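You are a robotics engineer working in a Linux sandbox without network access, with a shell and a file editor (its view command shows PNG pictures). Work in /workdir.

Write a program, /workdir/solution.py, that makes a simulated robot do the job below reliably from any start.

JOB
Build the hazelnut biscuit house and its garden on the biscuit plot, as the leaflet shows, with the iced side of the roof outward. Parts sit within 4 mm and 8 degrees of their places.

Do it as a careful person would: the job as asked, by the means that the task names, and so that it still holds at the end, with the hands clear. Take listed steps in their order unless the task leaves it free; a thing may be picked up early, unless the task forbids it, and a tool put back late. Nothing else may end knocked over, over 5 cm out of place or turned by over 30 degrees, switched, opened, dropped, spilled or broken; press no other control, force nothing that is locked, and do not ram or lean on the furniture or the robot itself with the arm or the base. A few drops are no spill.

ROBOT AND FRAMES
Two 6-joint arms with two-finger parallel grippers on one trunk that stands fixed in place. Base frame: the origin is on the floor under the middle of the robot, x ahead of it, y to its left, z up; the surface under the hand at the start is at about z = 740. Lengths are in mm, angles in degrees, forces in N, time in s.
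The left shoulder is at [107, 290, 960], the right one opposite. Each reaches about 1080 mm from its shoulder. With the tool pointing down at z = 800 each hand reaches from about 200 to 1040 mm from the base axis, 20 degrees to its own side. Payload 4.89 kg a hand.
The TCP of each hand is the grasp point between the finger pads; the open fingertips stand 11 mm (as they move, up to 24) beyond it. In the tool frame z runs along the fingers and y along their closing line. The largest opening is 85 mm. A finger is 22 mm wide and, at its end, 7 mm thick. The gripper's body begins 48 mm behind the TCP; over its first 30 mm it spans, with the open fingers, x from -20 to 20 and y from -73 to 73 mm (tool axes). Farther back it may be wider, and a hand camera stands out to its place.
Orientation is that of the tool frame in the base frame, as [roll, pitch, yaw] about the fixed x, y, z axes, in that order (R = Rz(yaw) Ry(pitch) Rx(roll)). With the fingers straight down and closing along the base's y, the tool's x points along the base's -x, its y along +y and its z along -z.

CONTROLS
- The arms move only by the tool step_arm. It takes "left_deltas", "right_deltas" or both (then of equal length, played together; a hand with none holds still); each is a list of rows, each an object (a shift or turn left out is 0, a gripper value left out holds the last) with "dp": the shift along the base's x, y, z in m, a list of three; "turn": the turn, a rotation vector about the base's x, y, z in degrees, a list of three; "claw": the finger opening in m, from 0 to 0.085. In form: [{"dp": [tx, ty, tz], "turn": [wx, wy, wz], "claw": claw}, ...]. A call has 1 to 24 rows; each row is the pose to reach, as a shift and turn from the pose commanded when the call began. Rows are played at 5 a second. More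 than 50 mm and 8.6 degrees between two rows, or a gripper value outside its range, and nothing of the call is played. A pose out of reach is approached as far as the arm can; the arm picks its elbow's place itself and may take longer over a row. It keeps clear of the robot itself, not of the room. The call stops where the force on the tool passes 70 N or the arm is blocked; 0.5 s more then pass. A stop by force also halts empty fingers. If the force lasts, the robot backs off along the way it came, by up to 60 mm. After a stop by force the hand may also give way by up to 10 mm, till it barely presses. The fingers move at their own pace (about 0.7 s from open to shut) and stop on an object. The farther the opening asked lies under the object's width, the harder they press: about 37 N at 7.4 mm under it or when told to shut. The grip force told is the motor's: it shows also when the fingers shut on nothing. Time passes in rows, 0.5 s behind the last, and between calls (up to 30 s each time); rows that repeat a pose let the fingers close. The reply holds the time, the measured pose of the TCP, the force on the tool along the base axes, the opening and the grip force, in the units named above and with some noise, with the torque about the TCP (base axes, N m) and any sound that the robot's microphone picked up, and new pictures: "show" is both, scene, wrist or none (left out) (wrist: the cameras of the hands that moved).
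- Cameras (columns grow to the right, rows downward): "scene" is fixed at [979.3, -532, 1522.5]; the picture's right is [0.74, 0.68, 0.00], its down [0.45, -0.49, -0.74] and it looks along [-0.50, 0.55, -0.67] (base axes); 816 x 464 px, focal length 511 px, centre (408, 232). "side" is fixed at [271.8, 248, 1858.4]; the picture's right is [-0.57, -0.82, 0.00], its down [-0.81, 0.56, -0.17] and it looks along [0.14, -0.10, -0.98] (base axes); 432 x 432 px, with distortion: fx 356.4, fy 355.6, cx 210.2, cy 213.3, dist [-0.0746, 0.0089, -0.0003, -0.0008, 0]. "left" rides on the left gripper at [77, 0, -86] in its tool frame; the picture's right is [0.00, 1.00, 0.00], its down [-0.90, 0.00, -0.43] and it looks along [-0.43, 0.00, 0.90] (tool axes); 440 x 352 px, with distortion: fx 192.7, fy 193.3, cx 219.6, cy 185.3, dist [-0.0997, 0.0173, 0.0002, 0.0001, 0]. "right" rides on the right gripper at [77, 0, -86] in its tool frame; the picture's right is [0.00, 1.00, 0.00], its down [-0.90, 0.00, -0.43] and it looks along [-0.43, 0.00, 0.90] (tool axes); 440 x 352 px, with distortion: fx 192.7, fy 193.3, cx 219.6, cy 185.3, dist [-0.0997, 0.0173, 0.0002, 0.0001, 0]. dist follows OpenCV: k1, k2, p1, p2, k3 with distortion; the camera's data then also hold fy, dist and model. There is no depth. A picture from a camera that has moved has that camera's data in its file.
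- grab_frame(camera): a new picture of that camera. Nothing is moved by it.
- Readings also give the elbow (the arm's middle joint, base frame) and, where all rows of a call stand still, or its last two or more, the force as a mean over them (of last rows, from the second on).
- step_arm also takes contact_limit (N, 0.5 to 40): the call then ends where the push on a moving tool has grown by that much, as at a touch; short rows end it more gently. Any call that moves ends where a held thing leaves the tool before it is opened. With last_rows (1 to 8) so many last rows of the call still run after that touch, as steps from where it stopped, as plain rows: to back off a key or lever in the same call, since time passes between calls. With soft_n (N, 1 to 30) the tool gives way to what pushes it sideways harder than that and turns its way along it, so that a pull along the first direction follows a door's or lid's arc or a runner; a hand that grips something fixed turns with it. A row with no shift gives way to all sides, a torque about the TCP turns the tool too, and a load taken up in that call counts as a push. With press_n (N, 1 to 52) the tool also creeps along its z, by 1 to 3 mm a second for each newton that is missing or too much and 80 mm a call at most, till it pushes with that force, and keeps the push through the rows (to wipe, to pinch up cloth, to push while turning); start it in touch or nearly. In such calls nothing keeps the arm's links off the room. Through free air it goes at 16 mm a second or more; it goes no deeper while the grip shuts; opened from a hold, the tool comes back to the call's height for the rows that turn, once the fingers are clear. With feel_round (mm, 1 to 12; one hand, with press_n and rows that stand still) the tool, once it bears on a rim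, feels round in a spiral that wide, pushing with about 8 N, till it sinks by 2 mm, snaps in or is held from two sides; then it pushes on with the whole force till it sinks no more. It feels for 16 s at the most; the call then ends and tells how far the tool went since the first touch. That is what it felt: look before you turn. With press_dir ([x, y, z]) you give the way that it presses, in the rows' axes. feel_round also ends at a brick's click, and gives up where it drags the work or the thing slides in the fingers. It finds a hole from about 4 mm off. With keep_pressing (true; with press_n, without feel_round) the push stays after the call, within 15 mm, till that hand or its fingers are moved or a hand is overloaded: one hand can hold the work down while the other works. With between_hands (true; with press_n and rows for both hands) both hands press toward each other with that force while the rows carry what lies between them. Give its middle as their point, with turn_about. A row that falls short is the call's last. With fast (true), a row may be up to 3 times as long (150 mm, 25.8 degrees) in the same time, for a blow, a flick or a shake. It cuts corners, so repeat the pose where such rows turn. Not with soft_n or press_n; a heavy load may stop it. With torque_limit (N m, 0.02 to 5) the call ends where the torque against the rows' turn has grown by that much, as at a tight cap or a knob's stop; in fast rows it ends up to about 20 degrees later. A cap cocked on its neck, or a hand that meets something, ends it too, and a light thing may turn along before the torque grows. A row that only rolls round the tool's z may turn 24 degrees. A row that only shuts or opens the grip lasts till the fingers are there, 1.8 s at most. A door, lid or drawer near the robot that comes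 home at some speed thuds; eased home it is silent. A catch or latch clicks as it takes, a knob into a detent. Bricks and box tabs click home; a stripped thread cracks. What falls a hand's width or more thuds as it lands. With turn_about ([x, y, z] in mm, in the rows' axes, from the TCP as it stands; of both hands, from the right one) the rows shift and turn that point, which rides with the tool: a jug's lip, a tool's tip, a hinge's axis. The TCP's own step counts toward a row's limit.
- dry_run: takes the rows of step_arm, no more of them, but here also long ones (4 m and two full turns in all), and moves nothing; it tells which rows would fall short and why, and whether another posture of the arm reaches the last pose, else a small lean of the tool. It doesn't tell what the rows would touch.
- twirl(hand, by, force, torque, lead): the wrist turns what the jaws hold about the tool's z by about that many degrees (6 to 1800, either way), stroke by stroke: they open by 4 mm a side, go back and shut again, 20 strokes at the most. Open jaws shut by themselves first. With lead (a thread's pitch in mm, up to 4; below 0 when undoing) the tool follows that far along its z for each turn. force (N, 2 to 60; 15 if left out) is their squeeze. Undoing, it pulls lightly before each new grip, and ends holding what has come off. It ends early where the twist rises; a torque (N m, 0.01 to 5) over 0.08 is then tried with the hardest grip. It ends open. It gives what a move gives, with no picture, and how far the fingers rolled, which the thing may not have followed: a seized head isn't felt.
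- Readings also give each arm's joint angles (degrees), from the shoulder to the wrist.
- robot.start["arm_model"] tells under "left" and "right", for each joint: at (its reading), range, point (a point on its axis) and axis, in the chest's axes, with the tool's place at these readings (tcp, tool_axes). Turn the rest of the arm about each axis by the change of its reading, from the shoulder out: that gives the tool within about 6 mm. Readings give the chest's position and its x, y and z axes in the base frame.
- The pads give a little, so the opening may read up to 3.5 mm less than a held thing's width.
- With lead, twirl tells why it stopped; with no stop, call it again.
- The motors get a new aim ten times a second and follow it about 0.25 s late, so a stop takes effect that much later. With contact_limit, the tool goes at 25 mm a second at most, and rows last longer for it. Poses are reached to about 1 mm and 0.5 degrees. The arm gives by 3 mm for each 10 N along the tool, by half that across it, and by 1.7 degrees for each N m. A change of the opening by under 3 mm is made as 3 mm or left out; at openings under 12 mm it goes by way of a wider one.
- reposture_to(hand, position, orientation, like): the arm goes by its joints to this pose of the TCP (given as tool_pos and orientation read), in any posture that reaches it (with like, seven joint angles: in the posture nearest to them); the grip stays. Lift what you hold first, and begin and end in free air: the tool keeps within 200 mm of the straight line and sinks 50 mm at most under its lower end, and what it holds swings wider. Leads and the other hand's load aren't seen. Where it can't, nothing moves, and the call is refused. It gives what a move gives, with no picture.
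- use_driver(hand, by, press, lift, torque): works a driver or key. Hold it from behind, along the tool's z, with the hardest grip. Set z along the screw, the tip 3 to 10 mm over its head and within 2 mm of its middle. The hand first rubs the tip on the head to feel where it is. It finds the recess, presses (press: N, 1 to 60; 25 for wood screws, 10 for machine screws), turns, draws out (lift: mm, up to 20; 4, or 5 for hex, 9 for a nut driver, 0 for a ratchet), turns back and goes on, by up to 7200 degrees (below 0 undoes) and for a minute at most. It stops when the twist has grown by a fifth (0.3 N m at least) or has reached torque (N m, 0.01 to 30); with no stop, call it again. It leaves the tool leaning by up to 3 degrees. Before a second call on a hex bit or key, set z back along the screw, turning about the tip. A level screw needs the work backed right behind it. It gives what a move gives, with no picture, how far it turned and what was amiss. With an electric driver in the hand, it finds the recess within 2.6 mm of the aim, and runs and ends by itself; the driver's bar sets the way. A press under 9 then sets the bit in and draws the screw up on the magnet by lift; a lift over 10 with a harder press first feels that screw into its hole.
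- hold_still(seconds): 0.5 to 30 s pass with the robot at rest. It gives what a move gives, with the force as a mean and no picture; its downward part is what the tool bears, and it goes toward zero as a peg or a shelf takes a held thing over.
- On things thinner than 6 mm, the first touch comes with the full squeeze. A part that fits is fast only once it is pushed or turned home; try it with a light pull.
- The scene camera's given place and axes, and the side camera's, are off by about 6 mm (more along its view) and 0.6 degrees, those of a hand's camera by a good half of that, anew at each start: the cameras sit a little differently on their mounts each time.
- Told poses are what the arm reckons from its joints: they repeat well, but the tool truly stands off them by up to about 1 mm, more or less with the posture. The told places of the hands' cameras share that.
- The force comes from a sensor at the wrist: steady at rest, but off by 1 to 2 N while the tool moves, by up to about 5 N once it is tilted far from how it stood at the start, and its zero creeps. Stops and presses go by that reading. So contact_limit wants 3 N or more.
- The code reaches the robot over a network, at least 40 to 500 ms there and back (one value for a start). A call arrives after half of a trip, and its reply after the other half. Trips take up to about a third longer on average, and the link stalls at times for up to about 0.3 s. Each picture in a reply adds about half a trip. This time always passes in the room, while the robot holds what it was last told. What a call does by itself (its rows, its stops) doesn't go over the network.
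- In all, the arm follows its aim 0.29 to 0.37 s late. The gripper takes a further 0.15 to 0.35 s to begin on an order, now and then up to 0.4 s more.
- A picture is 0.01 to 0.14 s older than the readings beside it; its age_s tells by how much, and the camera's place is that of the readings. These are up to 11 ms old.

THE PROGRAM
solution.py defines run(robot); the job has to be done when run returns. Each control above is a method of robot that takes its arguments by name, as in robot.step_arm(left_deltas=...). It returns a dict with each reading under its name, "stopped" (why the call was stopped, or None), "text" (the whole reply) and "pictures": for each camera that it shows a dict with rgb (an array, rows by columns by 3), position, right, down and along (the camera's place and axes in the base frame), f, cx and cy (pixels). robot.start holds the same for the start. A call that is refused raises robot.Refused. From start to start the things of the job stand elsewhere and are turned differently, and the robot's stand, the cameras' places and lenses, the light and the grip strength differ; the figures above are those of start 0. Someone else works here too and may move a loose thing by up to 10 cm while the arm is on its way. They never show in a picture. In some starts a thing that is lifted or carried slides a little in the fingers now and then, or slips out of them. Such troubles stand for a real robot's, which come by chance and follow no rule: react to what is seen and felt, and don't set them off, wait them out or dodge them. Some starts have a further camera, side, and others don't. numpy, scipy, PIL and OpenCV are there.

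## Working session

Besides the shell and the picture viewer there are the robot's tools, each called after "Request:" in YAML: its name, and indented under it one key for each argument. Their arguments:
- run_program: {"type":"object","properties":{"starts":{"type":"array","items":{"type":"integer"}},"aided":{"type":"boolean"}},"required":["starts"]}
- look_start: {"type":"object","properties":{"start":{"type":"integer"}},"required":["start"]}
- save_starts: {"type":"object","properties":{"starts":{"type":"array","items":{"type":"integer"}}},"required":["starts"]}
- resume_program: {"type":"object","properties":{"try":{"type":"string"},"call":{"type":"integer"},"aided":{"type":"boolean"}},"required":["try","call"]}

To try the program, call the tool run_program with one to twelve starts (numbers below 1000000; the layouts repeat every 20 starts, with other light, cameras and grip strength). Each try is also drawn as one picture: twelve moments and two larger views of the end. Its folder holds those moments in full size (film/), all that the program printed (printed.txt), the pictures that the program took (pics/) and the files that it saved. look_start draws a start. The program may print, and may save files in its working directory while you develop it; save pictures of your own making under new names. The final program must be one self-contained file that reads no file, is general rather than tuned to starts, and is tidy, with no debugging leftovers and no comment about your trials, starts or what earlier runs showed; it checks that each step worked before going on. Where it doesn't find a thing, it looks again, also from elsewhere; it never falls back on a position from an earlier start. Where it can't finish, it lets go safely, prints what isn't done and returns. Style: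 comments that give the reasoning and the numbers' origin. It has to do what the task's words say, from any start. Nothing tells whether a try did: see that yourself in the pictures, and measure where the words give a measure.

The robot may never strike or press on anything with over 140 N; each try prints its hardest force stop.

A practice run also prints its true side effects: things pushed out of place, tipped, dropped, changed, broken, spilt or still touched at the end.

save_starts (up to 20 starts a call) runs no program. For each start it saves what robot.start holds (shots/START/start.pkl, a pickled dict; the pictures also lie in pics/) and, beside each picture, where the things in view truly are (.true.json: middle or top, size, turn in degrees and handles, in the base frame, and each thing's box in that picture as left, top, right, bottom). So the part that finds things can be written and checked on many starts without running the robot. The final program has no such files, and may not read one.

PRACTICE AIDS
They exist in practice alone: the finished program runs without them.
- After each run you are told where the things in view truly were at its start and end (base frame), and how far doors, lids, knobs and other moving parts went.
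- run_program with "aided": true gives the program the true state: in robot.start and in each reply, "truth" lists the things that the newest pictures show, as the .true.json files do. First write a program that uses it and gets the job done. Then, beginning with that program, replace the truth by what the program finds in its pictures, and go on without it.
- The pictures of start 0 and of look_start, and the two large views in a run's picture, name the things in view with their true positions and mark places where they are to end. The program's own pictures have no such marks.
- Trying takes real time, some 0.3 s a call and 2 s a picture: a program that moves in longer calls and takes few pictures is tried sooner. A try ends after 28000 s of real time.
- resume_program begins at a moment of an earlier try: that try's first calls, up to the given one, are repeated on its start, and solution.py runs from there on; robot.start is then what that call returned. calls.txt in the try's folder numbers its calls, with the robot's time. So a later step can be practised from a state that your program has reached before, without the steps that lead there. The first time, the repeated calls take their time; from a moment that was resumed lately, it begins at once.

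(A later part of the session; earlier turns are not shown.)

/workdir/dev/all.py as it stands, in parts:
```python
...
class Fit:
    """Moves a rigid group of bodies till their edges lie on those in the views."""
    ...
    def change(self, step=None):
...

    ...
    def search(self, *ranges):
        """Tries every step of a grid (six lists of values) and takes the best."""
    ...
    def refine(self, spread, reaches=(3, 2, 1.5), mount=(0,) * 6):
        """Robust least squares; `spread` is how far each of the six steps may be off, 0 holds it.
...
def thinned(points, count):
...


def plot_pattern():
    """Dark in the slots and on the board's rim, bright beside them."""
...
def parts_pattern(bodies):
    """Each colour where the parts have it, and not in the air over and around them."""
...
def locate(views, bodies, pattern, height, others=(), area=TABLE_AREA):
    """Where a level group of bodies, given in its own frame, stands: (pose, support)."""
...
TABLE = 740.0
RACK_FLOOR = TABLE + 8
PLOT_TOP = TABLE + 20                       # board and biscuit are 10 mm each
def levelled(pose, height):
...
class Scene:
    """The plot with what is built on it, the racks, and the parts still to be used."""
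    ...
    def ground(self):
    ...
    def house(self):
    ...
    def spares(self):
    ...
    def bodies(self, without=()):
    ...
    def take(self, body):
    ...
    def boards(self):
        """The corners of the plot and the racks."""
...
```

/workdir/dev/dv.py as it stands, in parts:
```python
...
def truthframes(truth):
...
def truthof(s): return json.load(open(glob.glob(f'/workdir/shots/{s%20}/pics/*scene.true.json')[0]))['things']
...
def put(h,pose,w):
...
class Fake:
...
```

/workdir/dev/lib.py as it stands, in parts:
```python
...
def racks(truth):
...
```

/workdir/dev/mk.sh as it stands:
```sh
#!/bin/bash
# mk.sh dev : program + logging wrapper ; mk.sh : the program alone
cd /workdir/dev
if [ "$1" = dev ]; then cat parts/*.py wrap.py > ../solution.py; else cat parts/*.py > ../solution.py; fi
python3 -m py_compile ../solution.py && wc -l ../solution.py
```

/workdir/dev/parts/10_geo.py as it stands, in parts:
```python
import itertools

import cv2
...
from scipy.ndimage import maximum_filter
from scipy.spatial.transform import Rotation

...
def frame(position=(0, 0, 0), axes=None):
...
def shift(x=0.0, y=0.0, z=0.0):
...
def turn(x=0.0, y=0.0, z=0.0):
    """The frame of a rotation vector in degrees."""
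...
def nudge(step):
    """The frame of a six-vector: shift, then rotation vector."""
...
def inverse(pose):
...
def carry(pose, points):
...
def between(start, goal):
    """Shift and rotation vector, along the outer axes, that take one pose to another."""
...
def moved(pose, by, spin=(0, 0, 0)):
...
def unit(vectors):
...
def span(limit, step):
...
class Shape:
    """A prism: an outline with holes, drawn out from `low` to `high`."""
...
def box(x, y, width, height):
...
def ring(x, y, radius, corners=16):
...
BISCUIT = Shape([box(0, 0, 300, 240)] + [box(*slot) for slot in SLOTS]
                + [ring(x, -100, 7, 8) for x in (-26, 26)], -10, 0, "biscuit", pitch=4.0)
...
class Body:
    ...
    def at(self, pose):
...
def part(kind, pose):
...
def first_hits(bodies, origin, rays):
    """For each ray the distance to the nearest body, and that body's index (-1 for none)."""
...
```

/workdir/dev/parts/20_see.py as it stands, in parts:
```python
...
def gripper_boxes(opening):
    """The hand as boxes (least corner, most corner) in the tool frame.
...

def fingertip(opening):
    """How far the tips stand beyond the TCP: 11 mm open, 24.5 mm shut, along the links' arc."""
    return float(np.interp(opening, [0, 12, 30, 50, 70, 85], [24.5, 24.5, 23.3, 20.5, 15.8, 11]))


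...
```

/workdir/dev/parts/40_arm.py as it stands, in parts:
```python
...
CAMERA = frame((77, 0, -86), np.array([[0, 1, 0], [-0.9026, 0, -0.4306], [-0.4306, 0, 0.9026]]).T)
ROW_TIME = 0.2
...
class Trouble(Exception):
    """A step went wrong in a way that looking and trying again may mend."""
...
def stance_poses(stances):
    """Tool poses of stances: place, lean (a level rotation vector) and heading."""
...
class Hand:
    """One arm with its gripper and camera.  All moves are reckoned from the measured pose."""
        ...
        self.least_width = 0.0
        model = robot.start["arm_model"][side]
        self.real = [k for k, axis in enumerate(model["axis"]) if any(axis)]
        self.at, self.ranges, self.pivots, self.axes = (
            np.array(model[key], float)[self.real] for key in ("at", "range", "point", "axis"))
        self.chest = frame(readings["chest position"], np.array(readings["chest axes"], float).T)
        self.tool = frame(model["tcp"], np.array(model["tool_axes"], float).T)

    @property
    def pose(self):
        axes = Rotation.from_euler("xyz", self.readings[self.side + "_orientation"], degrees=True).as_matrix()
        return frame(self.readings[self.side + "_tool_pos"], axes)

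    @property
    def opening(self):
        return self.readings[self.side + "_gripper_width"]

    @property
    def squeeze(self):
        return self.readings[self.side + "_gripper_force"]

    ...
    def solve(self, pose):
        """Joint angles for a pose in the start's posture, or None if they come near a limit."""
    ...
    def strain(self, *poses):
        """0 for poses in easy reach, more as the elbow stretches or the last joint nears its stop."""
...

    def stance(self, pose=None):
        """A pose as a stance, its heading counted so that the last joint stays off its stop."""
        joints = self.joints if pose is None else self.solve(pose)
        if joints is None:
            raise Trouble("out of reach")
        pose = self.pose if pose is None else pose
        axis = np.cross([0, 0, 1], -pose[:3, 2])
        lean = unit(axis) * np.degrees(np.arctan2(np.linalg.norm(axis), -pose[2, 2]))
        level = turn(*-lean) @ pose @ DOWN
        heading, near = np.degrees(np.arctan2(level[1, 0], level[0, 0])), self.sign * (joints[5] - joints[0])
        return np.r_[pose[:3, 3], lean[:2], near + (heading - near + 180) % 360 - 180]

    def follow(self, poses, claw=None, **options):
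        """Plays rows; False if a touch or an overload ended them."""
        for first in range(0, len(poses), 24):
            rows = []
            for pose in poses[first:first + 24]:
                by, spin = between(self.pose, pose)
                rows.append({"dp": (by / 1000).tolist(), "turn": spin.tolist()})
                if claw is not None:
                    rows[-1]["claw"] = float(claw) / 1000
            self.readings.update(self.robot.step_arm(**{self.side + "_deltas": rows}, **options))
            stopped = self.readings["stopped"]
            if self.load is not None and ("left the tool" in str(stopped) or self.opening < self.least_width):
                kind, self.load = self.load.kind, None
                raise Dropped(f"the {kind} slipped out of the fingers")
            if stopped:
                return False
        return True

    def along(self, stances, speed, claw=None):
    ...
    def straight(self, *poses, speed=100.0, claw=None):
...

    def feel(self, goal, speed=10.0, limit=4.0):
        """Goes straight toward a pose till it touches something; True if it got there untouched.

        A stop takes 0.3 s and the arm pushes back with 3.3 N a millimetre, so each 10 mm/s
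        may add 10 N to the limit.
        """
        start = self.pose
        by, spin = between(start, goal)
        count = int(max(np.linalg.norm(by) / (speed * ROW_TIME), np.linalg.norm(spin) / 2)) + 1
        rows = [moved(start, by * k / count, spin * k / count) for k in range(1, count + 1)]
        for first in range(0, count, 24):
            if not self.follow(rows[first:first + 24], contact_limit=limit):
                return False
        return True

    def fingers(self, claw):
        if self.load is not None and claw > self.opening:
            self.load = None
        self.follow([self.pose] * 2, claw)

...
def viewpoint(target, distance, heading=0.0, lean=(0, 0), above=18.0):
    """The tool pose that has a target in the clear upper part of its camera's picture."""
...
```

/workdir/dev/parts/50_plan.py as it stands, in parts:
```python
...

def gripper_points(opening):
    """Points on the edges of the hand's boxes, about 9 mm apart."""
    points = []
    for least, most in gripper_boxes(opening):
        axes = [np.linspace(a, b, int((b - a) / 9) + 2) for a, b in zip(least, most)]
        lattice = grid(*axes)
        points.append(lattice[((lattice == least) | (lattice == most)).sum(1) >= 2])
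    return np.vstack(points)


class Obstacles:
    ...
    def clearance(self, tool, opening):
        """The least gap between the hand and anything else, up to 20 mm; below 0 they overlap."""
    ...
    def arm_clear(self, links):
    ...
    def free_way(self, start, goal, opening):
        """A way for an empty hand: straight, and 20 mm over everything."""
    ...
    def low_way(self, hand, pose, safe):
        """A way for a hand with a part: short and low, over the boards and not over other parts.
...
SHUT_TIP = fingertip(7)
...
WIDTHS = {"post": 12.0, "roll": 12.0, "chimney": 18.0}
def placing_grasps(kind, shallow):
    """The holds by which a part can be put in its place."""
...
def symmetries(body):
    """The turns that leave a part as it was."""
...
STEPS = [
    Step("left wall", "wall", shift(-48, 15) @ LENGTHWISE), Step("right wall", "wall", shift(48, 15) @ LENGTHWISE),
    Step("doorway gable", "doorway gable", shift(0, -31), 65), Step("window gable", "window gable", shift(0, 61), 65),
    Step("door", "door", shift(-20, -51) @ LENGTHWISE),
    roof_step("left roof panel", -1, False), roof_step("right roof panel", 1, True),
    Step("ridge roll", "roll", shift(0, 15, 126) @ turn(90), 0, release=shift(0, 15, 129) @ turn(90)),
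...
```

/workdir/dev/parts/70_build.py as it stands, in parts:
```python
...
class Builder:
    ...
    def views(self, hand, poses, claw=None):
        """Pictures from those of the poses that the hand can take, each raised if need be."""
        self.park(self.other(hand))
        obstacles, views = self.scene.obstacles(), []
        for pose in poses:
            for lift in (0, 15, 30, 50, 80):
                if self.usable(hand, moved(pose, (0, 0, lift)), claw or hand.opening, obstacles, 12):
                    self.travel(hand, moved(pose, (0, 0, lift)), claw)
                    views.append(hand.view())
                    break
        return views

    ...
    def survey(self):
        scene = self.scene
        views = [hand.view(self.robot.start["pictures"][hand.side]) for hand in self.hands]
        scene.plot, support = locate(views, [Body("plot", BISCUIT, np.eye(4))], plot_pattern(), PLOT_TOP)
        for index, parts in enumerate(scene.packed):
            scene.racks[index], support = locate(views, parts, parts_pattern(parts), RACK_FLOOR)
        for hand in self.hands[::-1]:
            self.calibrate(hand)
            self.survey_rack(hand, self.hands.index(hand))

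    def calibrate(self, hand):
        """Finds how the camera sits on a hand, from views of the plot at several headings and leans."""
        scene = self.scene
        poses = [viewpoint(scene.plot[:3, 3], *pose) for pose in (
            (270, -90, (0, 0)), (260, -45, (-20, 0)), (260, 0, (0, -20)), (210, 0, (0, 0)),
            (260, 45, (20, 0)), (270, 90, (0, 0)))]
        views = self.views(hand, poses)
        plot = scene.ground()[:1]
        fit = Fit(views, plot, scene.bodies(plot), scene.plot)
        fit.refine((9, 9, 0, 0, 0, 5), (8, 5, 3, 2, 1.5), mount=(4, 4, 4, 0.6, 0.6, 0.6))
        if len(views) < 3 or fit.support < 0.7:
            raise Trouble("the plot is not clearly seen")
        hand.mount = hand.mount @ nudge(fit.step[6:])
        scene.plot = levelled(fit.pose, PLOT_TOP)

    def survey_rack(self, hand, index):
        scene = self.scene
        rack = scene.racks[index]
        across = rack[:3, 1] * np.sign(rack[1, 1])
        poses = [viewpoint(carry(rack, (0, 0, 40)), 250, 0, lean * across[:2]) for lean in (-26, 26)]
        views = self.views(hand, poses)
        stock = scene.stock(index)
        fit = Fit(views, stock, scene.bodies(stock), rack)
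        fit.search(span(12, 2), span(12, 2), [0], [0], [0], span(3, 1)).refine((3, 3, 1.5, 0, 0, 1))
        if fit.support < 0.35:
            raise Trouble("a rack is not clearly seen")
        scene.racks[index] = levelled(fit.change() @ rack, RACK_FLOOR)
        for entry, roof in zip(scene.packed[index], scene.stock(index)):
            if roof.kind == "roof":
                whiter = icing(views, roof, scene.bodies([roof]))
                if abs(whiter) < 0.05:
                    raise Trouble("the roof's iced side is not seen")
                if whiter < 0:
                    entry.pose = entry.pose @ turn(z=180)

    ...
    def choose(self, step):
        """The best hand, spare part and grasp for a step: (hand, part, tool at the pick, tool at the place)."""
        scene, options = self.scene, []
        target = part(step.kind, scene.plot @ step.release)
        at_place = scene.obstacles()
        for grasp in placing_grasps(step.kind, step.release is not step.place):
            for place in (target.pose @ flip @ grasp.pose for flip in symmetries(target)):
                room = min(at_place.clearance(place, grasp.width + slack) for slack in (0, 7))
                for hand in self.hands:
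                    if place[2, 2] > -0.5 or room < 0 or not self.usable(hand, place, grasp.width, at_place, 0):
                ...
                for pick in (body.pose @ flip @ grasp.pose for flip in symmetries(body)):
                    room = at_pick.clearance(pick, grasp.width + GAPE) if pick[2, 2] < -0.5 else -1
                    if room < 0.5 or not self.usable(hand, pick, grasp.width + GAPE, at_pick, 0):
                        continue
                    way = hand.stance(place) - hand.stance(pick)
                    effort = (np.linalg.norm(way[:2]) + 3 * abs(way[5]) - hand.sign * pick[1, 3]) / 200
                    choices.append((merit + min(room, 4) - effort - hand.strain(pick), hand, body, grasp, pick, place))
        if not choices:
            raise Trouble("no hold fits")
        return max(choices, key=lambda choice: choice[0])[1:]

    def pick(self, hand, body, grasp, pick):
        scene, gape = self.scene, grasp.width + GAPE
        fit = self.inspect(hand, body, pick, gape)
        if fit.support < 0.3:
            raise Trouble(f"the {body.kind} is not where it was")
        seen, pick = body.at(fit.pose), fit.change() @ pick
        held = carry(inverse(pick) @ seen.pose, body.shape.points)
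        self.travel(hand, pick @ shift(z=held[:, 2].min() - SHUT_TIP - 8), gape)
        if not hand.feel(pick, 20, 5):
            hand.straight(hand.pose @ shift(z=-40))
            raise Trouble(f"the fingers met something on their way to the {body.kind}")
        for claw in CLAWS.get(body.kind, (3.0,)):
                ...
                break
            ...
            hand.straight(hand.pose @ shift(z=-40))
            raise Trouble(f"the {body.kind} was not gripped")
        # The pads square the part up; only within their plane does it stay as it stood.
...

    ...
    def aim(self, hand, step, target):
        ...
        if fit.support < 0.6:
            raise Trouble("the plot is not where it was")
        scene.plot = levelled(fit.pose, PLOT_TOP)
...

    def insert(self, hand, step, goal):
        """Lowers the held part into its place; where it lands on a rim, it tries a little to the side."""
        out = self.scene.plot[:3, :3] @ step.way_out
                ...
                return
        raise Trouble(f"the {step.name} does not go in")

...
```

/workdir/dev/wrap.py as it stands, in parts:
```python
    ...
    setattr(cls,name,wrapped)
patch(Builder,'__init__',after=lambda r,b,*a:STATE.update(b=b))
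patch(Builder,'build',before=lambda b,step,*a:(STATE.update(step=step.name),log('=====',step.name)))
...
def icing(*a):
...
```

```bash
cd /workdir/dev/parts; 
python3 - <<'E'
import re
def sub(f,a,b):
    s=open(f).read(); assert a in s,(f,a); open(f,'w').write(s.replace(a,b,1))
sub('10_geo.py','import itertools\n','import functools\nimport itertools\n')
sub('20_see.py','''def fingertip(opening):''','''@functools.lru_cache(None)
def gripper_shapes(opening):
    return [Shape([box(*(least + most)[:2] / 2, *(most - least)[:2])], least[2], most[2], pitch=6.0)
            for least, most in gripper_boxes(opening)]


def fingertip(opening):''')
sub('40_arm.py','''    def stance(self, pose=None):''','''    def bodies(self, pose=None):
        """The hand and what it holds."""
        pose = self.pose if pose is None else pose
        held = [] if self.load is None else [self.load.at(pose @ self.load.pose)]
        return held + [Body("hand", shape, pose) for shape in gripper_shapes(round(self.opening))]

    def stance(self, pose=None):''')
sub('40_arm.py','''    def follow(self, poses, claw=None, **options):''','''    @property
    def held(self):
        return self.load.at(self.pose @ self.load.pose)

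    def follow(self, poses, claw=None, **options):''')
E
cat > 70_move.py <<'E'

# ----------------------------------------------------------------------------- both arms together

LINK_RADIUS = 55.0


class Arms:
    def __init__(self, robot):
        readings = dict(robot.start)
        self.robot, self.scene = robot, Scene()
        self.hands = [Hand(robot, side, readings) for side in ("right", "left")]

    def other(self, hand):
        return self.hands[hand is self.hands[0]]

    def way(self, hand, pose, claw=None):
        return self.scene.obstacles().free_way(hand.stance(), hand.stance(pose), max(hand.opening, claw or 0))

    def travel(self, hand, pose, claw=None):
        """Takes an empty hand to a pose, over everything that stands on the table."""
        hand.along(self.way(hand, pose, claw), 200, claw)

    def park(self, hand):
        pose = stance_poses([350, 430 * hand.sign, TABLE + 360, 0, 0, 0])[0]
        if np.linalg.norm(between(hand.pose, pose)[0]) > 20:
            self.travel(hand, pose, 85)

    def usable(self, hand, pose, opening, obstacles, gap):
        joints = hand.solve(pose)
        return (joints is not None and obstacles.clearance(pose, opening) >= gap
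                and obstacles.arm_clear(hand.links(joints)))

    def apart(self, hand, pose, other_pose):
        """The gaps that two tool poses leave: the least that involves an arm, and that between the grippers."""
        joints = hand.solve(pose), self.other(hand).solve(other_pose)
        if joints[0] is None or joints[1] is None:
            return -1.0, -1.0
        links = hand.links(joints[0]), self.other(hand).links(joints[1])
        grippers = [carry(tool, gripper_points(40)[::5]) for tool in (pose, other_pose)]
        return (min(cdist(*links).min() - LINK_RADIUS, cdist(links[0], grippers[1]).min(),
                    cdist(links[1], grippers[0]).min()) - LINK_RADIUS, cdist(*grippers).min())

E
cat > 75_look.py <<'E'

# ----------------------------------------------------------------------------- looking

class Eyes(Arms):
    def views(self, hand, poses, claw=None):
        """Pictures from those of the poses that the hand can take, each raised if need be."""
        self.park(self.other(hand))
        obstacles, views = self.scene.obstacles(), []
        for pose in poses:
            for lift in (0, 15, 30, 50, 80):
                if self.usable(hand, moved(pose, (0, 0, lift)), claw or hand.opening, obstacles, 12):
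                    self.travel(hand, moved(pose, (0, 0, lift)), claw)
                    views.append(hand.view())
                    break
        return views

    def survey(self):
        scene = self.scene
        views = [hand.view(self.robot.start["pictures"][hand.side]) for hand in self.hands]
        scene.plot, support = locate(views, [Body("plot", BISCUIT, np.eye(4))], plot_pattern(), PLOT_TOP)
        for index, parts in enumerate(scene.packed):
            scene.racks[index], support = locate(views, parts, parts_pattern(parts), RACK_FLOOR)
        for hand in self.hands[::-1]:
            self.calibrate(hand)
            self.survey_rack(hand, self.hands.index(hand))

    def calibrate(self, hand):
        """Finds how the camera sits on a hand, from views of the plot at several headings and leans."""
        scene = self.scene
        poses = [viewpoint(scene.plot[:3, 3], *pose) for pose in (
            (270, -90, (0, 0)), (260, -45, (-20, 0)), (260, 0, (0, -20)), (210, 0, (0, 0)),
            (260, 45, (20, 0)), (270, 90, (0, 0)))]
        views = self.views(hand, poses)
        plot = scene.ground()[:1]
        fit = Fit(views, plot, scene.bodies(plot), scene.plot)
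        fit.refine((9, 9, 0, 0, 0, 5), (8, 5, 3, 2, 1.5), mount=(4, 4, 4, 0.6, 0.6, 0.6))
        if len(views) < 3 or fit.support < 0.7:
            raise Trouble("the plot is not clearly seen")
        hand.mount = hand.mount @ nudge(fit.step[6:])
        scene.plot = levelled(fit.pose, PLOT_TOP)

    def survey_rack(self, hand, index):
        scene = self.scene
        rack = scene.racks[index]
        across = rack[:3, 1] * np.sign(rack[1, 1])
        poses = [viewpoint(carry(rack, (0, 0, 40)), 250, 0, lean * across[:2]) for lean in (-26, 26)]
        views = self.views(hand, poses)
        stock = scene.stock(index)
        fit = Fit(views, stock, scene.bodies(stock), rack)
        fit.search(span(12, 2), span(12, 2), [0], [0], [0], span(3, 1)).refine((3, 3, 1.5, 0, 0, 1))
        if fit.support < 0.35:
            raise Trouble("a rack is not clearly seen")
        scene.racks[index] = levelled(fit.change() @ rack, RACK_FLOOR)
        for entry, roof in zip(scene.packed[index], scene.stock(index)):
            if roof.kind == "roof":
                whiter = icing(views, roof, scene.bodies([roof]))
                if abs(whiter) < 0.05:
                    raise Trouble("the roof's iced side is not seen")
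                if whiter < 0:
                    entry.pose = entry.pose @ turn(z=180)

    def close_views(self, hand, tool, claw):
        """Two pictures, taken to either side of a tool pose."""
        side = 1 if carry(inverse(tool), hand.pose[:3, 3])[1] > 0 else -1
        return self.views(hand, [tool @ shift(-35, 45 * k, -60) for k in (side, -side)], claw)

    def fit_spare(self, views, body):
        """The fit of a spare part near the pose that it is believed to have."""
        others = self.scene.bodies([body])
        if body.kind == "roll":
            fit = Fit(views, [body], others, frame(body.centre, body.pose[:3, :3]))
            return fit.search(span(4, 1), span(4, 1), span(6, 2), [0], [0], [0]).refine((1.5, 1.5, 3, 1, 1, 0))
        base = body.pose @ shift(z=np.min(body.shape.points[:, 2]))
        fit = Fit(views, [body], others, base)
        if body.kind in WIDTHS:
            return fit.search(span(5, 1), span(5, 1), [0], [0], [0], [0]).refine((2, 2, 1, 1, 1, 1))
        fit.search(span(6, 1), span(4, 1), [0], [-16, -13, -10, 0, 10, 13, 16], [0], [0])
        return fit.refine((3, 2, 1, 3 if fit.step[3] else 0.5, 0.5, 0.7))

    def fit_built(self, views, body):
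        fit = Fit(views, [body], self.scene.bodies([body]))
        return fit.refine((2, 2, 2, 2, 2, 2))

    def lookout(self, hand):
        """A pose from which the other hand sees the held part well, and the way there."""
        watcher, load = self.other(hand), hand.held
        obstacles, screens = self.scene.obstacles(), self.scene.bodies() + hand.bodies()[1:]
        points = carry(load.pose, thinned(load.shape.points, 60))
        options = []
        for distance, lean, bearing in itertools.product((210, 270, 330), (30, 44, 58), range(0, 360, 20)):
            lean = lean * np.array(ring(0, 0, 1, 18)[bearing // 20])
            eye = carry(viewpoint(load.centre, distance, 0, lean), CAMERA[:3, 3])
            sight = points - eye
            seen = np.mean(first_hits(screens, eye, unit(sight))[0] > np.linalg.norm(sight, axis=1) - 1)
            sight = unit(load.centre - eye) @ load.pose[:3, :3]
            facing = np.hypot(*sight[:2]) if load.kind in WIDTHS else abs(sight[1])
            options.append((seen * facing * (250 / distance) ** 0.5, distance, lean))
        for _, distance, lean in sorted(options, key=lambda option: -option[0]):
            for heading in (0, -45, 45, -90, 90):
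                pose = viewpoint(load.centre, distance, heading, lean)
                if min(self.apart(watcher, pose, hand.pose)) > 45 and self.usable(watcher, pose, 85, obstacles, 19):
                    way = self.way(watcher, pose)
                    if all(min(self.apart(watcher, p, hand.pose)) > 35 for p in stance_poses(way[::6])):
                        return way
        raise Trouble("the held part cannot be seen")

    def watch(self, hand):
        """Measures with the other hand's camera how far the held part has slid and turned between the pads."""
        scene, watcher = self.scene, self.other(hand)
        if np.linalg.norm(carry(watcher.pose, CAMERA[:3, 3]) - hand.held.centre) > 360:
            watcher.along(self.lookout(hand), 250)
        view, plot = watcher.view(), scene.ground()[:1]
        # The two arms disagree by a millimetre or so; the plot is the mark that they share.
        fit = Fit([view], plot, scene.bodies(plot) + hand.bodies())
        fit.refine((0,) * 6, mount=(1.5, 1.5, 1.5, 0.2, 0.2, 0.2))
        view.mount = view.mount @ nudge(fit.step[6:])
        load, *gripper = hand.bodies()
        fit = Fit([view], [load], scene.bodies() + gripper, hand.pose @ shift(z=SHUT_TIP - 12))
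        fit.search(span(4, 2), [0], np.arange(-10, 24, 1.5), [0], span(15, 3), [0]).refine((2, 0.3, 3, 0.3, 3, 0.3))
        if fit.support < 0.35:
            raise Trouble("the held part is not clearly seen")
        hand.load.pose = inverse(hand.pose) @ fit.pose

E
cat > 80_build.py <<'E'

# ----------------------------------------------------------------------------- building

CLAWS = {"post": (9.0,), "roll": (10.0, 9.5, 9.0, 8.5), "chimney": (15.5, 14.5, 13.5)}
GAPE = 14.0                                 # how much wider than a part the jaws come down on it
PROBES = [(0, 0), (0, 0), (0.7, 0), (-0.7, 0), (0, 1.2), (0, -1.2), (1.4, 0), (-1.4, 0), (0.9, 1.2), (-0.9, -1.2),
          (0.9, -1.2), (-0.9, 1.2)]


class Builder(Eyes):
    def choose(self, step):
        """The best hand, spare part and grasp for a step: (hand, part, tool at the pick, tool at the place)."""
        scene, options = self.scene, []
        target = part(step.kind, scene.plot @ step.release)
        at_place = scene.obstacles()
        for grasp in placing_grasps(step.kind, step.release is not step.place):
            for place in (target.pose @ flip @ grasp.pose for flip in symmetries(target)):
                room = min(at_place.clearance(place, grasp.width + slack) for slack in (0, 7))
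                for hand in self.hands:
                    if place[2, 2] > -0.5 or room < 0 or not self.usable(hand, place, grasp.width, at_place, 0):
                        continue
                    eye = carry(inverse(scene.plot) @ place, (90, 0, 0))
                    merit = (grasp.merit + min(room, 4) - np.linalg.norm(eye[:2]) / 100
                             - hand.strain(place, moved(place, (0, 0, step.entry + 40))))
                    if np.isfinite(merit):
                        options.append((merit, hand, grasp, place))
        choices = []
        for body in (b for b in scene.spares() if b.kind == step.kind):
            at_pick = scene.obstacles([body])
            for merit, hand, grasp, place in options:
                for pick in (body.pose @ flip @ grasp.pose for flip in symmetries(body)):
                    room = at_pick.clearance(pick, grasp.width + GAPE) if pick[2, 2] < -0.5 else -1
                    if room < 0.5 or not self.usable(hand, pick, grasp.width + GAPE, at_pick, 0):
                        continue
                    way = hand.stance(place) - hand.stance(pick)
                    effort = (np.linalg.norm(way[:2]) + 3 * abs(way[5]) - hand.sign * pick[1, 3]) / 200
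                    choices.append((merit + min(room, 4) - effort - hand.strain(pick), hand, body, grasp, pick, place))
        if not choices:
            raise Trouble("no hold fits")
        return max(choices, key=lambda choice: choice[0])[1:]

    def grip(self, hand, kind, width):
        for _ in range(2):
            for claw in CLAWS.get(kind, (width - 2.8,)):
                hand.fingers(claw)
                if hand.squeeze > 2:
                    break
            if hand.squeeze < 24:
                break
            hand.fingers(width + GAPE)
        return hand.squeeze > 1 and width - 3.5 < hand.opening < width + 1.5

    def pick(self, hand, body, grasp, pick):
        scene, gape = self.scene, grasp.width + GAPE
        fit = self.fit_spare(self.close_views(hand, pick, gape), body)
        if fit.support < 0.25:
            raise Trouble(f"the {body.kind} is not where it was")
        seen, pick = body.at(fit.pose), fit.change() @ pick
        held = carry(inverse(pick) @ seen.pose, body.shape.points)
        self.travel(hand, pick @ shift(z=held[:, 2].min() - SHUT_TIP - 8), gape)
        if not hand.feel(pick, 20, 5):
            hand.straight(hand.pose @ shift(z=-40))
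            raise Trouble(f"the fingers met something on their way to the {body.kind}")
        if not self.grip(hand, body.kind, grasp.width):
            hand.fingers(gape)
            hand.straight(hand.pose @ shift(z=-40))
            raise Trouble(f"the {body.kind} was not gripped")
        # The pads square the part up; only within their plane does it stay as it stood.
        meant = inverse(pick) @ seen.pose
        by, spin = between(meant, inverse(hand.pose) @ seen.pose)
        hand.load = part(body.kind, moved(meant, by * (1, 0, 1), spin * (0, 1, 0)))
        hand.least_width = hand.opening - 1.5
        scene.take(body)
        hand.straight(moved(hand.pose, (0, 0, 22)), speed=60)

    def bring(self, hand, pose):
        hand.along(self.scene.obstacles().low_way(hand, pose, self.scene.boards()), 120)

    def sight_plot(self, hand):
        """The plot's pose as this hand, in this posture, reckons it."""
        scene = self.scene
        plot = scene.ground()[:1]
        fit = Fit([hand.view()], plot, scene.bodies(plot) + [hand.held], scene.plot)
        fit.refine((3, 3, 1, 0.15, 0.15, 1), (5, 3, 2, 1.5))
        if fit.support < 0.5:
            raise Trouble("the plot is not where it was")
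        scene.plot = levelled(fit.pose, PLOT_TOP)

    def insert(self, hand, step, target):
        """Lowers the held part into its place; where it lands on a rim, it tries a little to the side."""
        self.sight_plot(hand)
        target, out = self.scene.plot @ target, self.scene.plot[:3, :3] @ step.way_out

        def left():
            return (hand.held.pose - target)[:3, 3] @ out

        for attempt, (a, b) in enumerate(PROBES):
            goal = target @ inverse(hand.load.pose)
            goal = moved(goal, a * goal[:3, 1] + b * unit(np.cross(goal[:3, 1], out)))
            if attempt:
                hand.straight(moved(hand.pose, out * max(step.entry + 4 - left(), 3)), speed=40)
            hand.feel(moved(goal, out * (step.entry + 4)), moved(goal, -out))
            if left() > 2:
                self.watch(hand)
            if 2 < left() < step.entry - 1.5:
                hand.feel(moved(hand.pose, -out * (left() + 1)), limit=8)
            if left() < 2:
                return
        raise Trouble(f"the {step.name} does not go in")

    def let_go(self, hand, width):
        depth = SHUT_TIP - carry(hand.load.pose, hand.load.shape.points)[:, 2].min()
        hand.fingers(width + 7)
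        hand.straight(hand.pose @ shift(z=-depth - 12), speed=40)

    def build(self, step):
        scene = self.scene
        hand, body, grasp, pick, place = self.choose(step)
        target = inverse(scene.plot) @ place @ inverse(grasp.pose)
        self.pick(hand, body, grasp, pick)
        out = scene.plot[:3, :3] @ step.way_out
        self.bring(hand, moved(scene.plot @ target @ inverse(hand.load.pose), out * (step.entry + 16)))
        self.insert(hand, step, target)
        tool = hand.pose
        self.let_go(hand, grasp.width)
        scene.built[step] = step.place
        return self.fit_built(self.close_views(hand, tool, grasp.width + GAPE), scene.house()[-1])


def run(robot):
    builder = Builder(robot)
    builder.survey()
    for step in STEPS:
        builder.build(step)
    for hand in builder.hands:
        builder.park(hand)
E
rm 70_build.py
python3 - <<'E'
def sub(f,a,b):
    s=open(f).read(); assert a in s,(f,a); open(f,'w').write(s.replace(a,b,1))
sub('10_geo.py','from scipy.spatial.transform','from scipy.spatial.distance import cdist\nfrom scipy.spatial.transform')
s=open('40_arm.py').read()
a=s.index('    def feel('); b=s.index('    def fingers(')
s=s[:a]+'''    def feel(self, *goals, speed=10.0, limit=4.0):
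        """Goes straight through poses till it touches something; True if it got through untouched.

        A stop takes 0.3 s and the arm pushes back with 3.3 N a millimetre, so each 10 mm/s
        may add 10 N to the limit.
        """
        rows = [self.pose]
        for goal in goals:
            start = rows[-1]
            by, spin = between(start, goal)
            count = int(max(np.linalg.norm(by) / (speed * ROW_TIME), np.linalg.norm(spin) / 2)) + 1
            rows += [moved(start, by * k / count, spin * k / count) for k in range(1, count + 1)]
        return self.follow(rows[1:], contact_limit=limit)

'''+s[b:]
open('40_arm.py','w').write(s)
sub('80_build.py','hand.feel(pick, 20, 5)','hand.feel(pick, speed=20, limit=5)')
sub('50_plan.py','def gripper_points(opening):','@functools.lru_cache(64)\ndef gripper_points(opening):')
E
cd ..; sed -i "s/patch(Builder,'__init__'/patch(Arms,'__init__'/" wrap.py; cat t8.py
```

```text
from dv import *
class R: pass
def put(h,pose,w):
    j=np.zeros(7); j[h.real]=h.solve(pose)
    h.readings.update({h.side+'_tool_pos':pose[:3,3],h.side+'_orientation':Rotation.from_matrix(pose[:3,:3]).as_euler('xyz',degrees=True),h.side+'_gripper_width':w,h.side+'_joint angles':j})
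for s in [int(a) for a in sys.argv[1:]]:
    st=pickle.load(open(f'/workdir/shots/{s}/start.pkl','rb'))
    r=R(); r.start=st
    b=Builder(r); P,A,B=truthframes(truthof(s)); sc=b.scene; sc.plot=P; sc.racks=[A,B]
    print('start',s,P[:2,3],np.degrees(np.arctan2(P[1,0],P[0,0])).round())
    for step in STEPS:
        t=time.time()
        try: hand,body,grasp,pick,place=b.choose(step)
        except Trouble as e: print('  ',step.name,'TROUBLE',e); sc.built[step]=step.place; continue
        t1=time.time()-t
        o=sc.obstacles([body]); c1=o.clearance(pick,grasp.width+GAPE); c2=o.clearance(place,grasp.width+7)
        sc.take(body); load=part(step.kind,inverse(grasp.pose))
        out=sc.plot[:3,:3]@step.way_out
        try:
            t=time.time(); put(hand,pick,grasp.width); hand.load=load; way=sc.obstacles().low_way(hand,moved(place,out*(step.entry+16)),sc.boards()); rows=paced(way,120)
        except Trouble as e: print('  ',step.name,'TROUBLE',e,hand.side,hand.solve(place)); sc.built[step]=step.place; continue
        js=[hand.solve(p) for p in rows]; bad=sum(j is None for j in js); js=np.array([j for j in js if j is not None])
        print('  %-18s'%step.name,hand.side[0],'merit',round(grasp.merit,1),'pick',hand.stance(pick).round(),'place',hand.stance(place).round(),'room %.1f %.1f'%(c1,c2),'top %.0f rows %d'%(way[:,2].max(),len(rows)),'j3 %.0f %.0f j6 %.0f'%(js[:,2].min(),js[:,2].max(),abs(js[:,5]).max()),'t %.1f'%t1,'WARN %d'%bad if bad or js[:,2].min()<30 or abs(js[:,5]).max()>165 else '')
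        sc.built[step]=step.place
```

```bash
cd /workdir/dev; cat > t10.py <<'E'
from dv import *
for s in [int(a) for a in sys.argv[1:]]:
    st=pickle.load(open(f'/workdir/shots/{s}/start.pkl','rb'))
    b=Builder(Fake(st)); P,A,B=truthframes(truthof(s)); sc=b.scene; sc.plot=P; sc.racks=[A,B]
    out=[]
    for step in STEPS:
        for h in b.hands: put(h,stance_poses([350,430*h.sign,1100,0,0,0])[0],85); h.load=None
        hand,body,grasp,pick,place=b.choose(step)
        sc.take(body); hand.load=part(step.kind,inverse(grasp.pose))
        put(hand,moved(place,sc.plot[:3,:3]@step.way_out*min(step.entry,9)),grasp.width)
        t=time.time()
        try:
            way=b.lookout(hand); p=stance_poses(way[-1])[0]; eye=carry(p,CAMERA[:3,3]); load=hand.held
            pts=carry(load.pose,thinned(load.shape.points,60)); sg=pts-eye
            seen=np.mean(first_hits(sc.bodies()+hand.bodies()[1:],eye,unit(sg))[0]>np.linalg.norm(sg,axis=1)-1)
            sg=unit(load.centre-eye)@load.pose[:3,:3]
            out.append('%s%s %.0f/%.1f/%.1f(%.0fs)'%(hand.side[0],step.kind[:4],np.linalg.norm(load.centre-eye),seen,np.hypot(*sg[:2]) if load.kind in WIDTHS else abs(sg[1]),time.time()-t))
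        except Trouble as e: out.append('FAIL '+step.name)
        sc.built[step]=step.place
    print(s,' '.join(out))
E
(python3 t10.py 0 1 2 3 &  python3 t10.py 4 5 6 7; wait); ./mk.sh dev
```

```text
4 rwall 210/0.9/0.8(1s) rwall 210/0.9/0.8(1s) rdoor 210/0.8/0.8(1s) rwind 210/0.6/0.8(2s) ldoor 270/0.6/0.7(1s) rroof 210/1.0/1.0(1s) rroof 210/1.0/1.0(1s) lroll 210/0.8/1.0(1s) rchim 210/0.7/0.8(1s) lfoot 210/0.6/0.8(1s) lfoot 210/0.6/0.8(1s) lcrow 210/0.5/0.7(1s) lcrow 270/0.7/0.9(1s) lfenc 330/0.7/0.8(2s) lfenc 270/0.9/0.9(1s) lfenc 210/0.8/0.8(1s) lfenc 270/0.9/0.9(1s) lpost 270/0.5/0.9(2s) lpost 270/0.5/0.9(1s)
5 rwall 210/0.8/0.7(1s) rwall 210/0.9/0.7(1s) rdoor 210/0.7/0.8(1s) rwind 210/0.7/0.7(1s) ldoor 270/0.7/0.8(1s) rroof 210/1.0/1.0(1s) rroof 270/0.9/0.3(5s) lroll 210/0.8/1.0(1s) rchim 210/0.8/0.8(1s) lfoot 270/0.6/0.8(1s) rfoot 270/0.5/0.9(1s) lcrow 270/0.5/0.6(2s) lcrow 210/0.7/0.8(1s) lfenc 270/0.7/0.8(1s) lfenc 210/0.7/0.8(1s) lfenc 270/0.9/0.8(1s) lfenc 210/0.9/0.8(1s) lpost 330/0.6/0.9(1s) lpost 210/0.8/0.8(1s)
6 rwall 270/0.9/0.9(1s) rwall 210/0.9/0.8(1s) rdoor 210/0.7/0.7(1s) rwind 210/0.7/0.8(1s) ldoor 270/0.7/0.8(1s) rroof 210/1.0/1.0(1s) rroof 210/1.0/1.0(1s) lroll 210/0.8/1.0(1s) rchim 210/0.8/0.8(1s) lfoot 270/0.6/0.9(1s) lfoot 210/0.6/0.8(1s) lcrow 270/0.7/0.9(1s) lcrow 210/0.6/0.7(1s) lfenc 270/0.9/0.9(1s) lfenc 210/0.6/0.8(1s) lfenc 210/0.8/0.8(1s) lfenc 210/0.8/0.8(1s) lpost 210/0.8/0.8(1s) lpost 210/0.8/0.8(1s)
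7 rwall 210/0.9/0.8(1s) rwall 210/0.9/0.8(1s) rdoor 210/0.7/0.8(1s) rwind 210/0.7/0.8(1s) ldoor 330/0.6/0.8(2s) rroof 210/0.9/1.0(1s) rroof 210/1.0/0.9(1s) lroll 210/0.8/1.0(1s) rchim 210/0.8/0.8(1s) lfoot 270/0.6/0.9(1s) lfoot 210/0.6/0.8(1s) lcrow 270/0.6/0.9(1s) lcrow 210/0.6/0.7(1s) lfenc 270/0.8/0.9(1s) lfenc 210/0.7/0.7(1s) lfenc 210/0.8/0.8(1s) lfenc 210/0.8/0.8(1s) lpost 270/0.9/0.8(1s) lpost 210/0.9/0.8(1s)
0 rwall 210/0.9/0.8(1s) rwall 210/0.9/0.8(1s) rdoor 210/0.7/0.8(1s) rwind 210/0.7/0.8(1s) ldoor 270/0.7/0.8(1s) rroof 210/0.9/1.0(1s) rroof 210/1.0/1.0(1s) lroll 210/0.8/1.0(1s) rchim 210/0.8/0.8(1s) lfoot 210/0.6/0.8(1s) lfoot 210/0.6/0.8(1s) lcrow 210/0.6/0.7(1s) lcrow 270/0.7/0.9(1s) lfenc 330/0.5/0.9(2s) lfenc 270/0.9/0.9(1s) lfenc 210/0.9/0.7(1s) lfenc 270/0.8/0.9(1s) lpost 270/0.6/0.8(2s) lpost 270/0.6/0.9(2s)
1 rwall 210/0.8/0.7(1s) rwall 210/0.9/0.7(1s) rdoor 270/0.7/0.9(1s) rwind 210/0.6/0.8(1s) ldoor 270/0.7/0.8(1s) rroof 210/1.0/1.0(1s) rroof 330/0.9/0.5(5s) lroll 210/0.8/1.0(1s) rchim 210/0.8/0.8(1s) lfoot 270/0.6/0.8(1s) lfoot 270/0.7/0.9(1s) lcrow 210/0.5/0.7(3s) lcrow 210/0.6/0.8(1s) lfenc 270/0.7/0.8(2s) lfenc 210/0.7/0.8(1s) lfenc 270/0.9/0.8(1s) lfenc 270/0.9/0.9(1s) lpost 270/0.8/0.8(1s) lpost 270/0.6/0.8(2s)
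2 rwall 210/0.8/0.8(1s) rwall 210/0.9/0.8(1s) rdoor 270/0.7/0.9(1s) rwind 270/0.8/0.8(1s) rdoor 210/0.3/0.7(1s) rroof 270/0.9/0.6(6s) rroof 210/1.0/1.0(1s) lroll 210/0.8/1.0(1s) rchim 210/0.9/0.8(1s) lfoot 270/0.7/0.9(1s) lfoot 270/0.6/0.8(1s) lcrow 210/0.7/0.8(1s) lcrow 270/0.6/0.7(2s) lfenc 210/0.8/0.8(1s) lfenc 270/0.6/0.8(2s) rfenc 270/0.8/0.8(1s) lfenc 270/0.8/0.8(1s) lpost 270/0.5/0.9(2s) lpost 270/0.8/0.9(1s)
3 rwall 270/0.9/0.8(1s) rwall 210/0.9/0.7(1s) rdoor 210/0.7/0.8(1s) rwind 210/0.6/0.8(2s) ldoor 270/0.8/0.8(2s) rroof 210/1.0/1.0(2s) rroof 330/0.9/0.5(6s) lroll 210/0.8/1.0(1s) rchim 210/0.8/0.8(1s) lfoot 270/0.6/0.9(1s) lfoot 270/0.7/0.9(1s) lcrow 210/0.5/0.7(2s) lcrow 210/0.6/0.8(1s) lfenc 270/0.7/0.9(1s) lfenc 210/0.7/0.8(1s) lfenc 270/0.9/0.9(1s) lfenc 270/0.9/0.9(1s) lpost 330/0.6/0.9(1s) lpost 330/0.8/0.9(1s)
1471 ../solution.py
```

Request:
run_program:
  starts: [0,3,9]
  aided: true

```text
start 0: the program ran to its end; ended at 231 s after 120 calls; force stops 0; side effects: none; picture: runs/014_start0/film.png
truly, at the start (base frame, mm): biscuit plot middle [512.0, -41.0, 750.0], turned 179.0 degrees; biscuit wall middle [382.0, -300.0, 785.0], turned -86.0 degrees; window gable middle [637.0, -284.0, 808.0], turned -86.0 degrees; roof panel middle [535.0, -291.0, 796.0], turned 70.0 degrees; fir tree foot middle [578.0, 338.0, 775.0], turned -91.0 degrees; fir tree crown middle [629.0, 336.0, 786.0], turned -91.0 degrees; gate post middle [426.0, 371.0, 776.0], turned -91.0 degrees; biscuit wall middle [433.0, -297.0, 785.0], turned -86.0 degrees; doorway gable middle [586.0, -287.0, 808.0], turned -86.0 degrees; roof panel middle [484.0, -294.0, 796.0], turned 70.0 degrees; fir tree foot middle [576.0, 238.0, 775.0], turned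 -91.0 degrees; fir tree crown middle [627.0, 237.0, 786.0], turned -91.0 degrees; gate post middle [375.0, 373.0, 776.0], turned -91.0 degrees; biscuit fence middle [527.0, 339.0, 768.0], turned -91.0 degrees; biscuit fence middle [525.0, 239.0, 768.0], turned -91.0 degrees; biscuit fence middle [476.0, 340.0, 768.0], turned -91.0 degrees
truly, at the end (base frame, mm): biscuit plot middle [512.0, -41.0, 750.0], turned 179.0 degrees; biscuit wall middle [560.0, -57.0, 788.0], turned -91.0 degrees; window gable middle [510.0, -102.0, 820.0], turned -1.0 degrees; roof panel middle [535.0, -291.0, 796.0], turned 76.0 degrees; fir tree foot middle [579.0, 338.0, 775.0], turned -91.0 degrees; fir tree crown middle [630.0, 337.0, 786.0], turned -91.0 degrees; gate post middle [427.0, 371.0, 776.0], turned -91.0 degrees; biscuit wall middle [463.0, -55.0, 788.0], turned -91.0 degrees; doorway gable middle [513.0, -11.0, 820.0], turned -1.0 degrees; roof panel middle [484.0, -294.0, 796.0], turned 76.0 degrees; fir tree foot middle [577.0, 238.0, 775.0], turned -91.0 degrees; fir tree crown middle [628.0, 237.0, 786.0], turned -91.0 degrees; biscuit fence middle [528.0, 339.0, 768.0], turned -91.0 degrees; biscuit fence middle [526.0, 239.0, 768.0], turned -91.0 degrees; biscuit fence middle [477.0, 340.0, 768.0], turned -91.0 degrees; biscuit fence middle [475.0, 240.0, 768.0], turned -91.0 degrees
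EXC at door  "solution.py", line 1360, in bring
    hand.along(self.scene.obstacles().low_way(hand, pose, self.scene.boards()), 120)
    ~~~~~~~~~~^^^^^^^^^^^^^^^^^^^^^^^^^^^^^^^^^^^^^^^^^^^^^^^^^^^^^^^^^^^^^^^^^^^^^^
  File "solution.py", line 780, in along
    if not self.follow(rows + rows[-1:], claw):
           ~~~~~~~~~~~^^^^^^^^^^^^^^^^^^^^^^^^
  File "solution.py", line 773, in follow
    raise Dropped(f"the {kind} slipped out of the fingers")
<run_path>.Dropped: the door slipped out of the fingers

start 3: the program ran to its end; ended at 442 s after 186 calls; force stops 0; side effects: house ridge is still touched; picture: runs/014_start3/film.png
truly, at the start (base frame, mm): biscuit plot middle [515.0, -68.0, 750.0], turned -97.0 degrees; biscuit wall middle [370.0, -409.0, 785.0], turned -82.0 degrees; window gable middle [623.0, -375.0, 808.0], turned -82.0 degrees; roof panel middle [521.0, -389.0, 796.0], turned 74.0 degrees; fir tree foot middle [575.0, 285.0, 775.0], turned -90.0 degrees; fir tree crown middle [626.0, 285.0, 786.0], turned -90.0 degrees; gate post middle [422.0, 315.0, 776.0], turned -90.0 degrees; biscuit wall middle [420.0, -402.0, 785.0], turned -82.0 degrees; doorway gable middle [572.0, -382.0, 808.0], turned -82.0 degrees; roof panel middle [471.0, -395.0, 796.0], turned 74.0 degrees; fir tree foot middle [575.0, 185.0, 775.0], turned -90.0 degrees; fir tree crown middle [626.0, 185.0, 786.0], turned -90.0 degrees; gate post middle [371.0, 315.0, 776.0], turned -90.0 degrees; biscuit fence middle [524.0, 285.0, 768.0], turned -90.0 degrees; biscuit fence middle [524.0, 185.0, 768.0], turned -90.0 degrees; biscuit fence middle [473.0, 285.0, 768.0], turned -90.0 degrees
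truly, at the end (base frame, mm): biscuit plot middle [515.0, -68.0, 750.0], turned -97.0 degrees; biscuit wall middle [537.0, -21.0, 788.0], turned -7.0 degrees; window gable middle [576.0, -74.0, 820.0], turned -97.0 degrees; roof panel middle [534.0, -30.0, 847.0], turned -97.0 degrees; fir tree foot middle [575.0, 285.0, 775.0], turned -90.0 degrees; fir tree crown middle [626.0, 285.0, 786.0], turned -90.0 degrees; gate post middle [422.0, 315.0, 776.0], turned -90.0 degrees; biscuit wall middle [525.0, -115.0, 788.0], turned -7.0 degrees; doorway gable middle [485.0, -62.0, 820.0], turned 82.0 degrees; roof panel middle [531.0, -186.0, 762.0], turned 83.0 degrees; fir tree foot middle [575.0, 185.0, 775.0], turned -90.0 degrees; fir tree crown middle [626.0, 185.0, 786.0], turned -90.0 degrees; gate post middle [371.0, 315.0, 776.0], turned -90.0 degrees; biscuit fence middle [524.0, 285.0, 768.0], turned -90.0 degrees; biscuit fence middle [524.0, 185.0, 768.0], turned -90.0 degrees; biscuit fence middle [473.0, 285.0, 768.0], turned -90.0 degrees
EXC at ridge roll ^^^^^^^^^^^^^^^^^^^^^^^^^^^^^^^^^^^^^^^
  File "solution.py", line 1360, in bring
    hand.along(self.scene.obstacles().low_way(hand, pose, self.scene.boards()), 120)
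               ~~~~~~~~~~~~~~~~~~~~~~~~~~~~~~^^^^^^^^^^^^^^^^^^^^^^^^^^^^^^^^^
  File "solution.py", line 902, in low_way
    start, goal = hand.stance(), hand.stance(pose)
                                 ~~~~~~~~~~~^^^^^^
  File "solution.py", line 748, in stance
    raise Trouble("out of reach")
<run_path>.Trouble: out of reach

start 9: the program ran to its end; ended at 333 s after 176 calls; force stops 0; side effects: house ridge is still touched; picture: runs/014_start9/film.png
truly, at the start (base frame, mm): biscuit plot middle [498.0, -70.0, 750.0], turned -90.0 degrees; biscuit wall middle [369.0, -391.0, 785.0], turned -89.0 degrees; window gable middle [624.0, -385.0, 808.0], turned -89.0 degrees; roof panel middle [522.0, -387.0, 796.0], turned 68.0 degrees; fir tree foot middle [574.0, 285.0, 775.0], turned -90.0 degrees; fir tree crown middle [625.0, 285.0, 786.0], turned -90.0 degrees; gate post middle [421.0, 315.0, 776.0], turned -90.0 degrees; biscuit wall middle [420.0, -389.0, 785.0], turned -89.0 degrees; doorway gable middle [573.0, -386.0, 808.0], turned -89.0 degrees; roof panel middle [471.0, -388.0, 796.0], turned 68.0 degrees; fir tree foot middle [574.0, 185.0, 775.0], turned -90.0 degrees; fir tree crown middle [625.0, 185.0, 786.0], turned -90.0 degrees; gate post middle [370.0, 315.0, 776.0], turned -90.0 degrees; biscuit fence middle [523.0, 285.0, 768.0], turned -90.0 degrees; biscuit fence middle [523.0, 185.0, 768.0], turned -90.0 degrees; biscuit fence middle [472.0, 285.0, 768.0], turned -90.0 degrees
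truly, at the end (base frame, mm): biscuit plot middle [498.0, -70.0, 750.0], turned -90.0 degrees; biscuit wall middle [513.0, -21.0, 788.0], turned 0.0 degrees; window gable middle [559.0, -68.0, 820.0], turned -89.0 degrees; roof panel middle [513.0, -30.0, 847.0], turned -90.0 degrees; fir tree foot middle [574.0, 285.0, 775.0], turned -90.0 degrees; fir tree crown middle [625.0, 285.0, 786.0], turned -90.0 degrees; gate post middle [421.0, 315.0, 776.0], turned -90.0 degrees; biscuit wall middle [513.0, -118.0, 788.0], turned 0.0 degrees; doorway gable middle [467.0, -69.0, 820.0], turned 90.0 degrees; roof panel middle [514.0, -107.0, 847.0], turned 90.0 degrees; fir tree foot middle [574.0, 185.0, 775.0], turned -90.0 degrees; fir tree crown middle [625.0, 185.0, 786.0], turned -90.0 degrees; gate post middle [370.0, 315.0, 776.0], turned -90.0 degrees; biscuit fence middle [523.0, 285.0, 768.0], turned -90.0 degrees; biscuit fence middle [523.0, 185.0, 768.0], turned -90.0 degrees; biscuit fence middle [472.0, 285.0, 768.0], turned -90.0 degrees
EXC at ridge roll ^^^^^^^^^^^^^^^^^^^^^^^^^^^^^^^^^^^^^^^
  File "solution.py", line 1360, in bring
    hand.along(self.scene.obstacles().low_way(hand, pose, self.scene.boards()), 120)
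               ~~~~~~~~~~~~~~~~~~~~~~~~~~~~~~^^^^^^^^^^^^^^^^^^^^^^^^^^^^^^^^^
  File "solution.py", line 902, in low_way
    start, goal = hand.stance(), hand.stance(pose)
                                 ~~~~~~~~~~~^^^^^^
  File "solution.py", line 748, in stance
    raise Trouble("out of reach")
<run_path>.Trouble: out of reach
```

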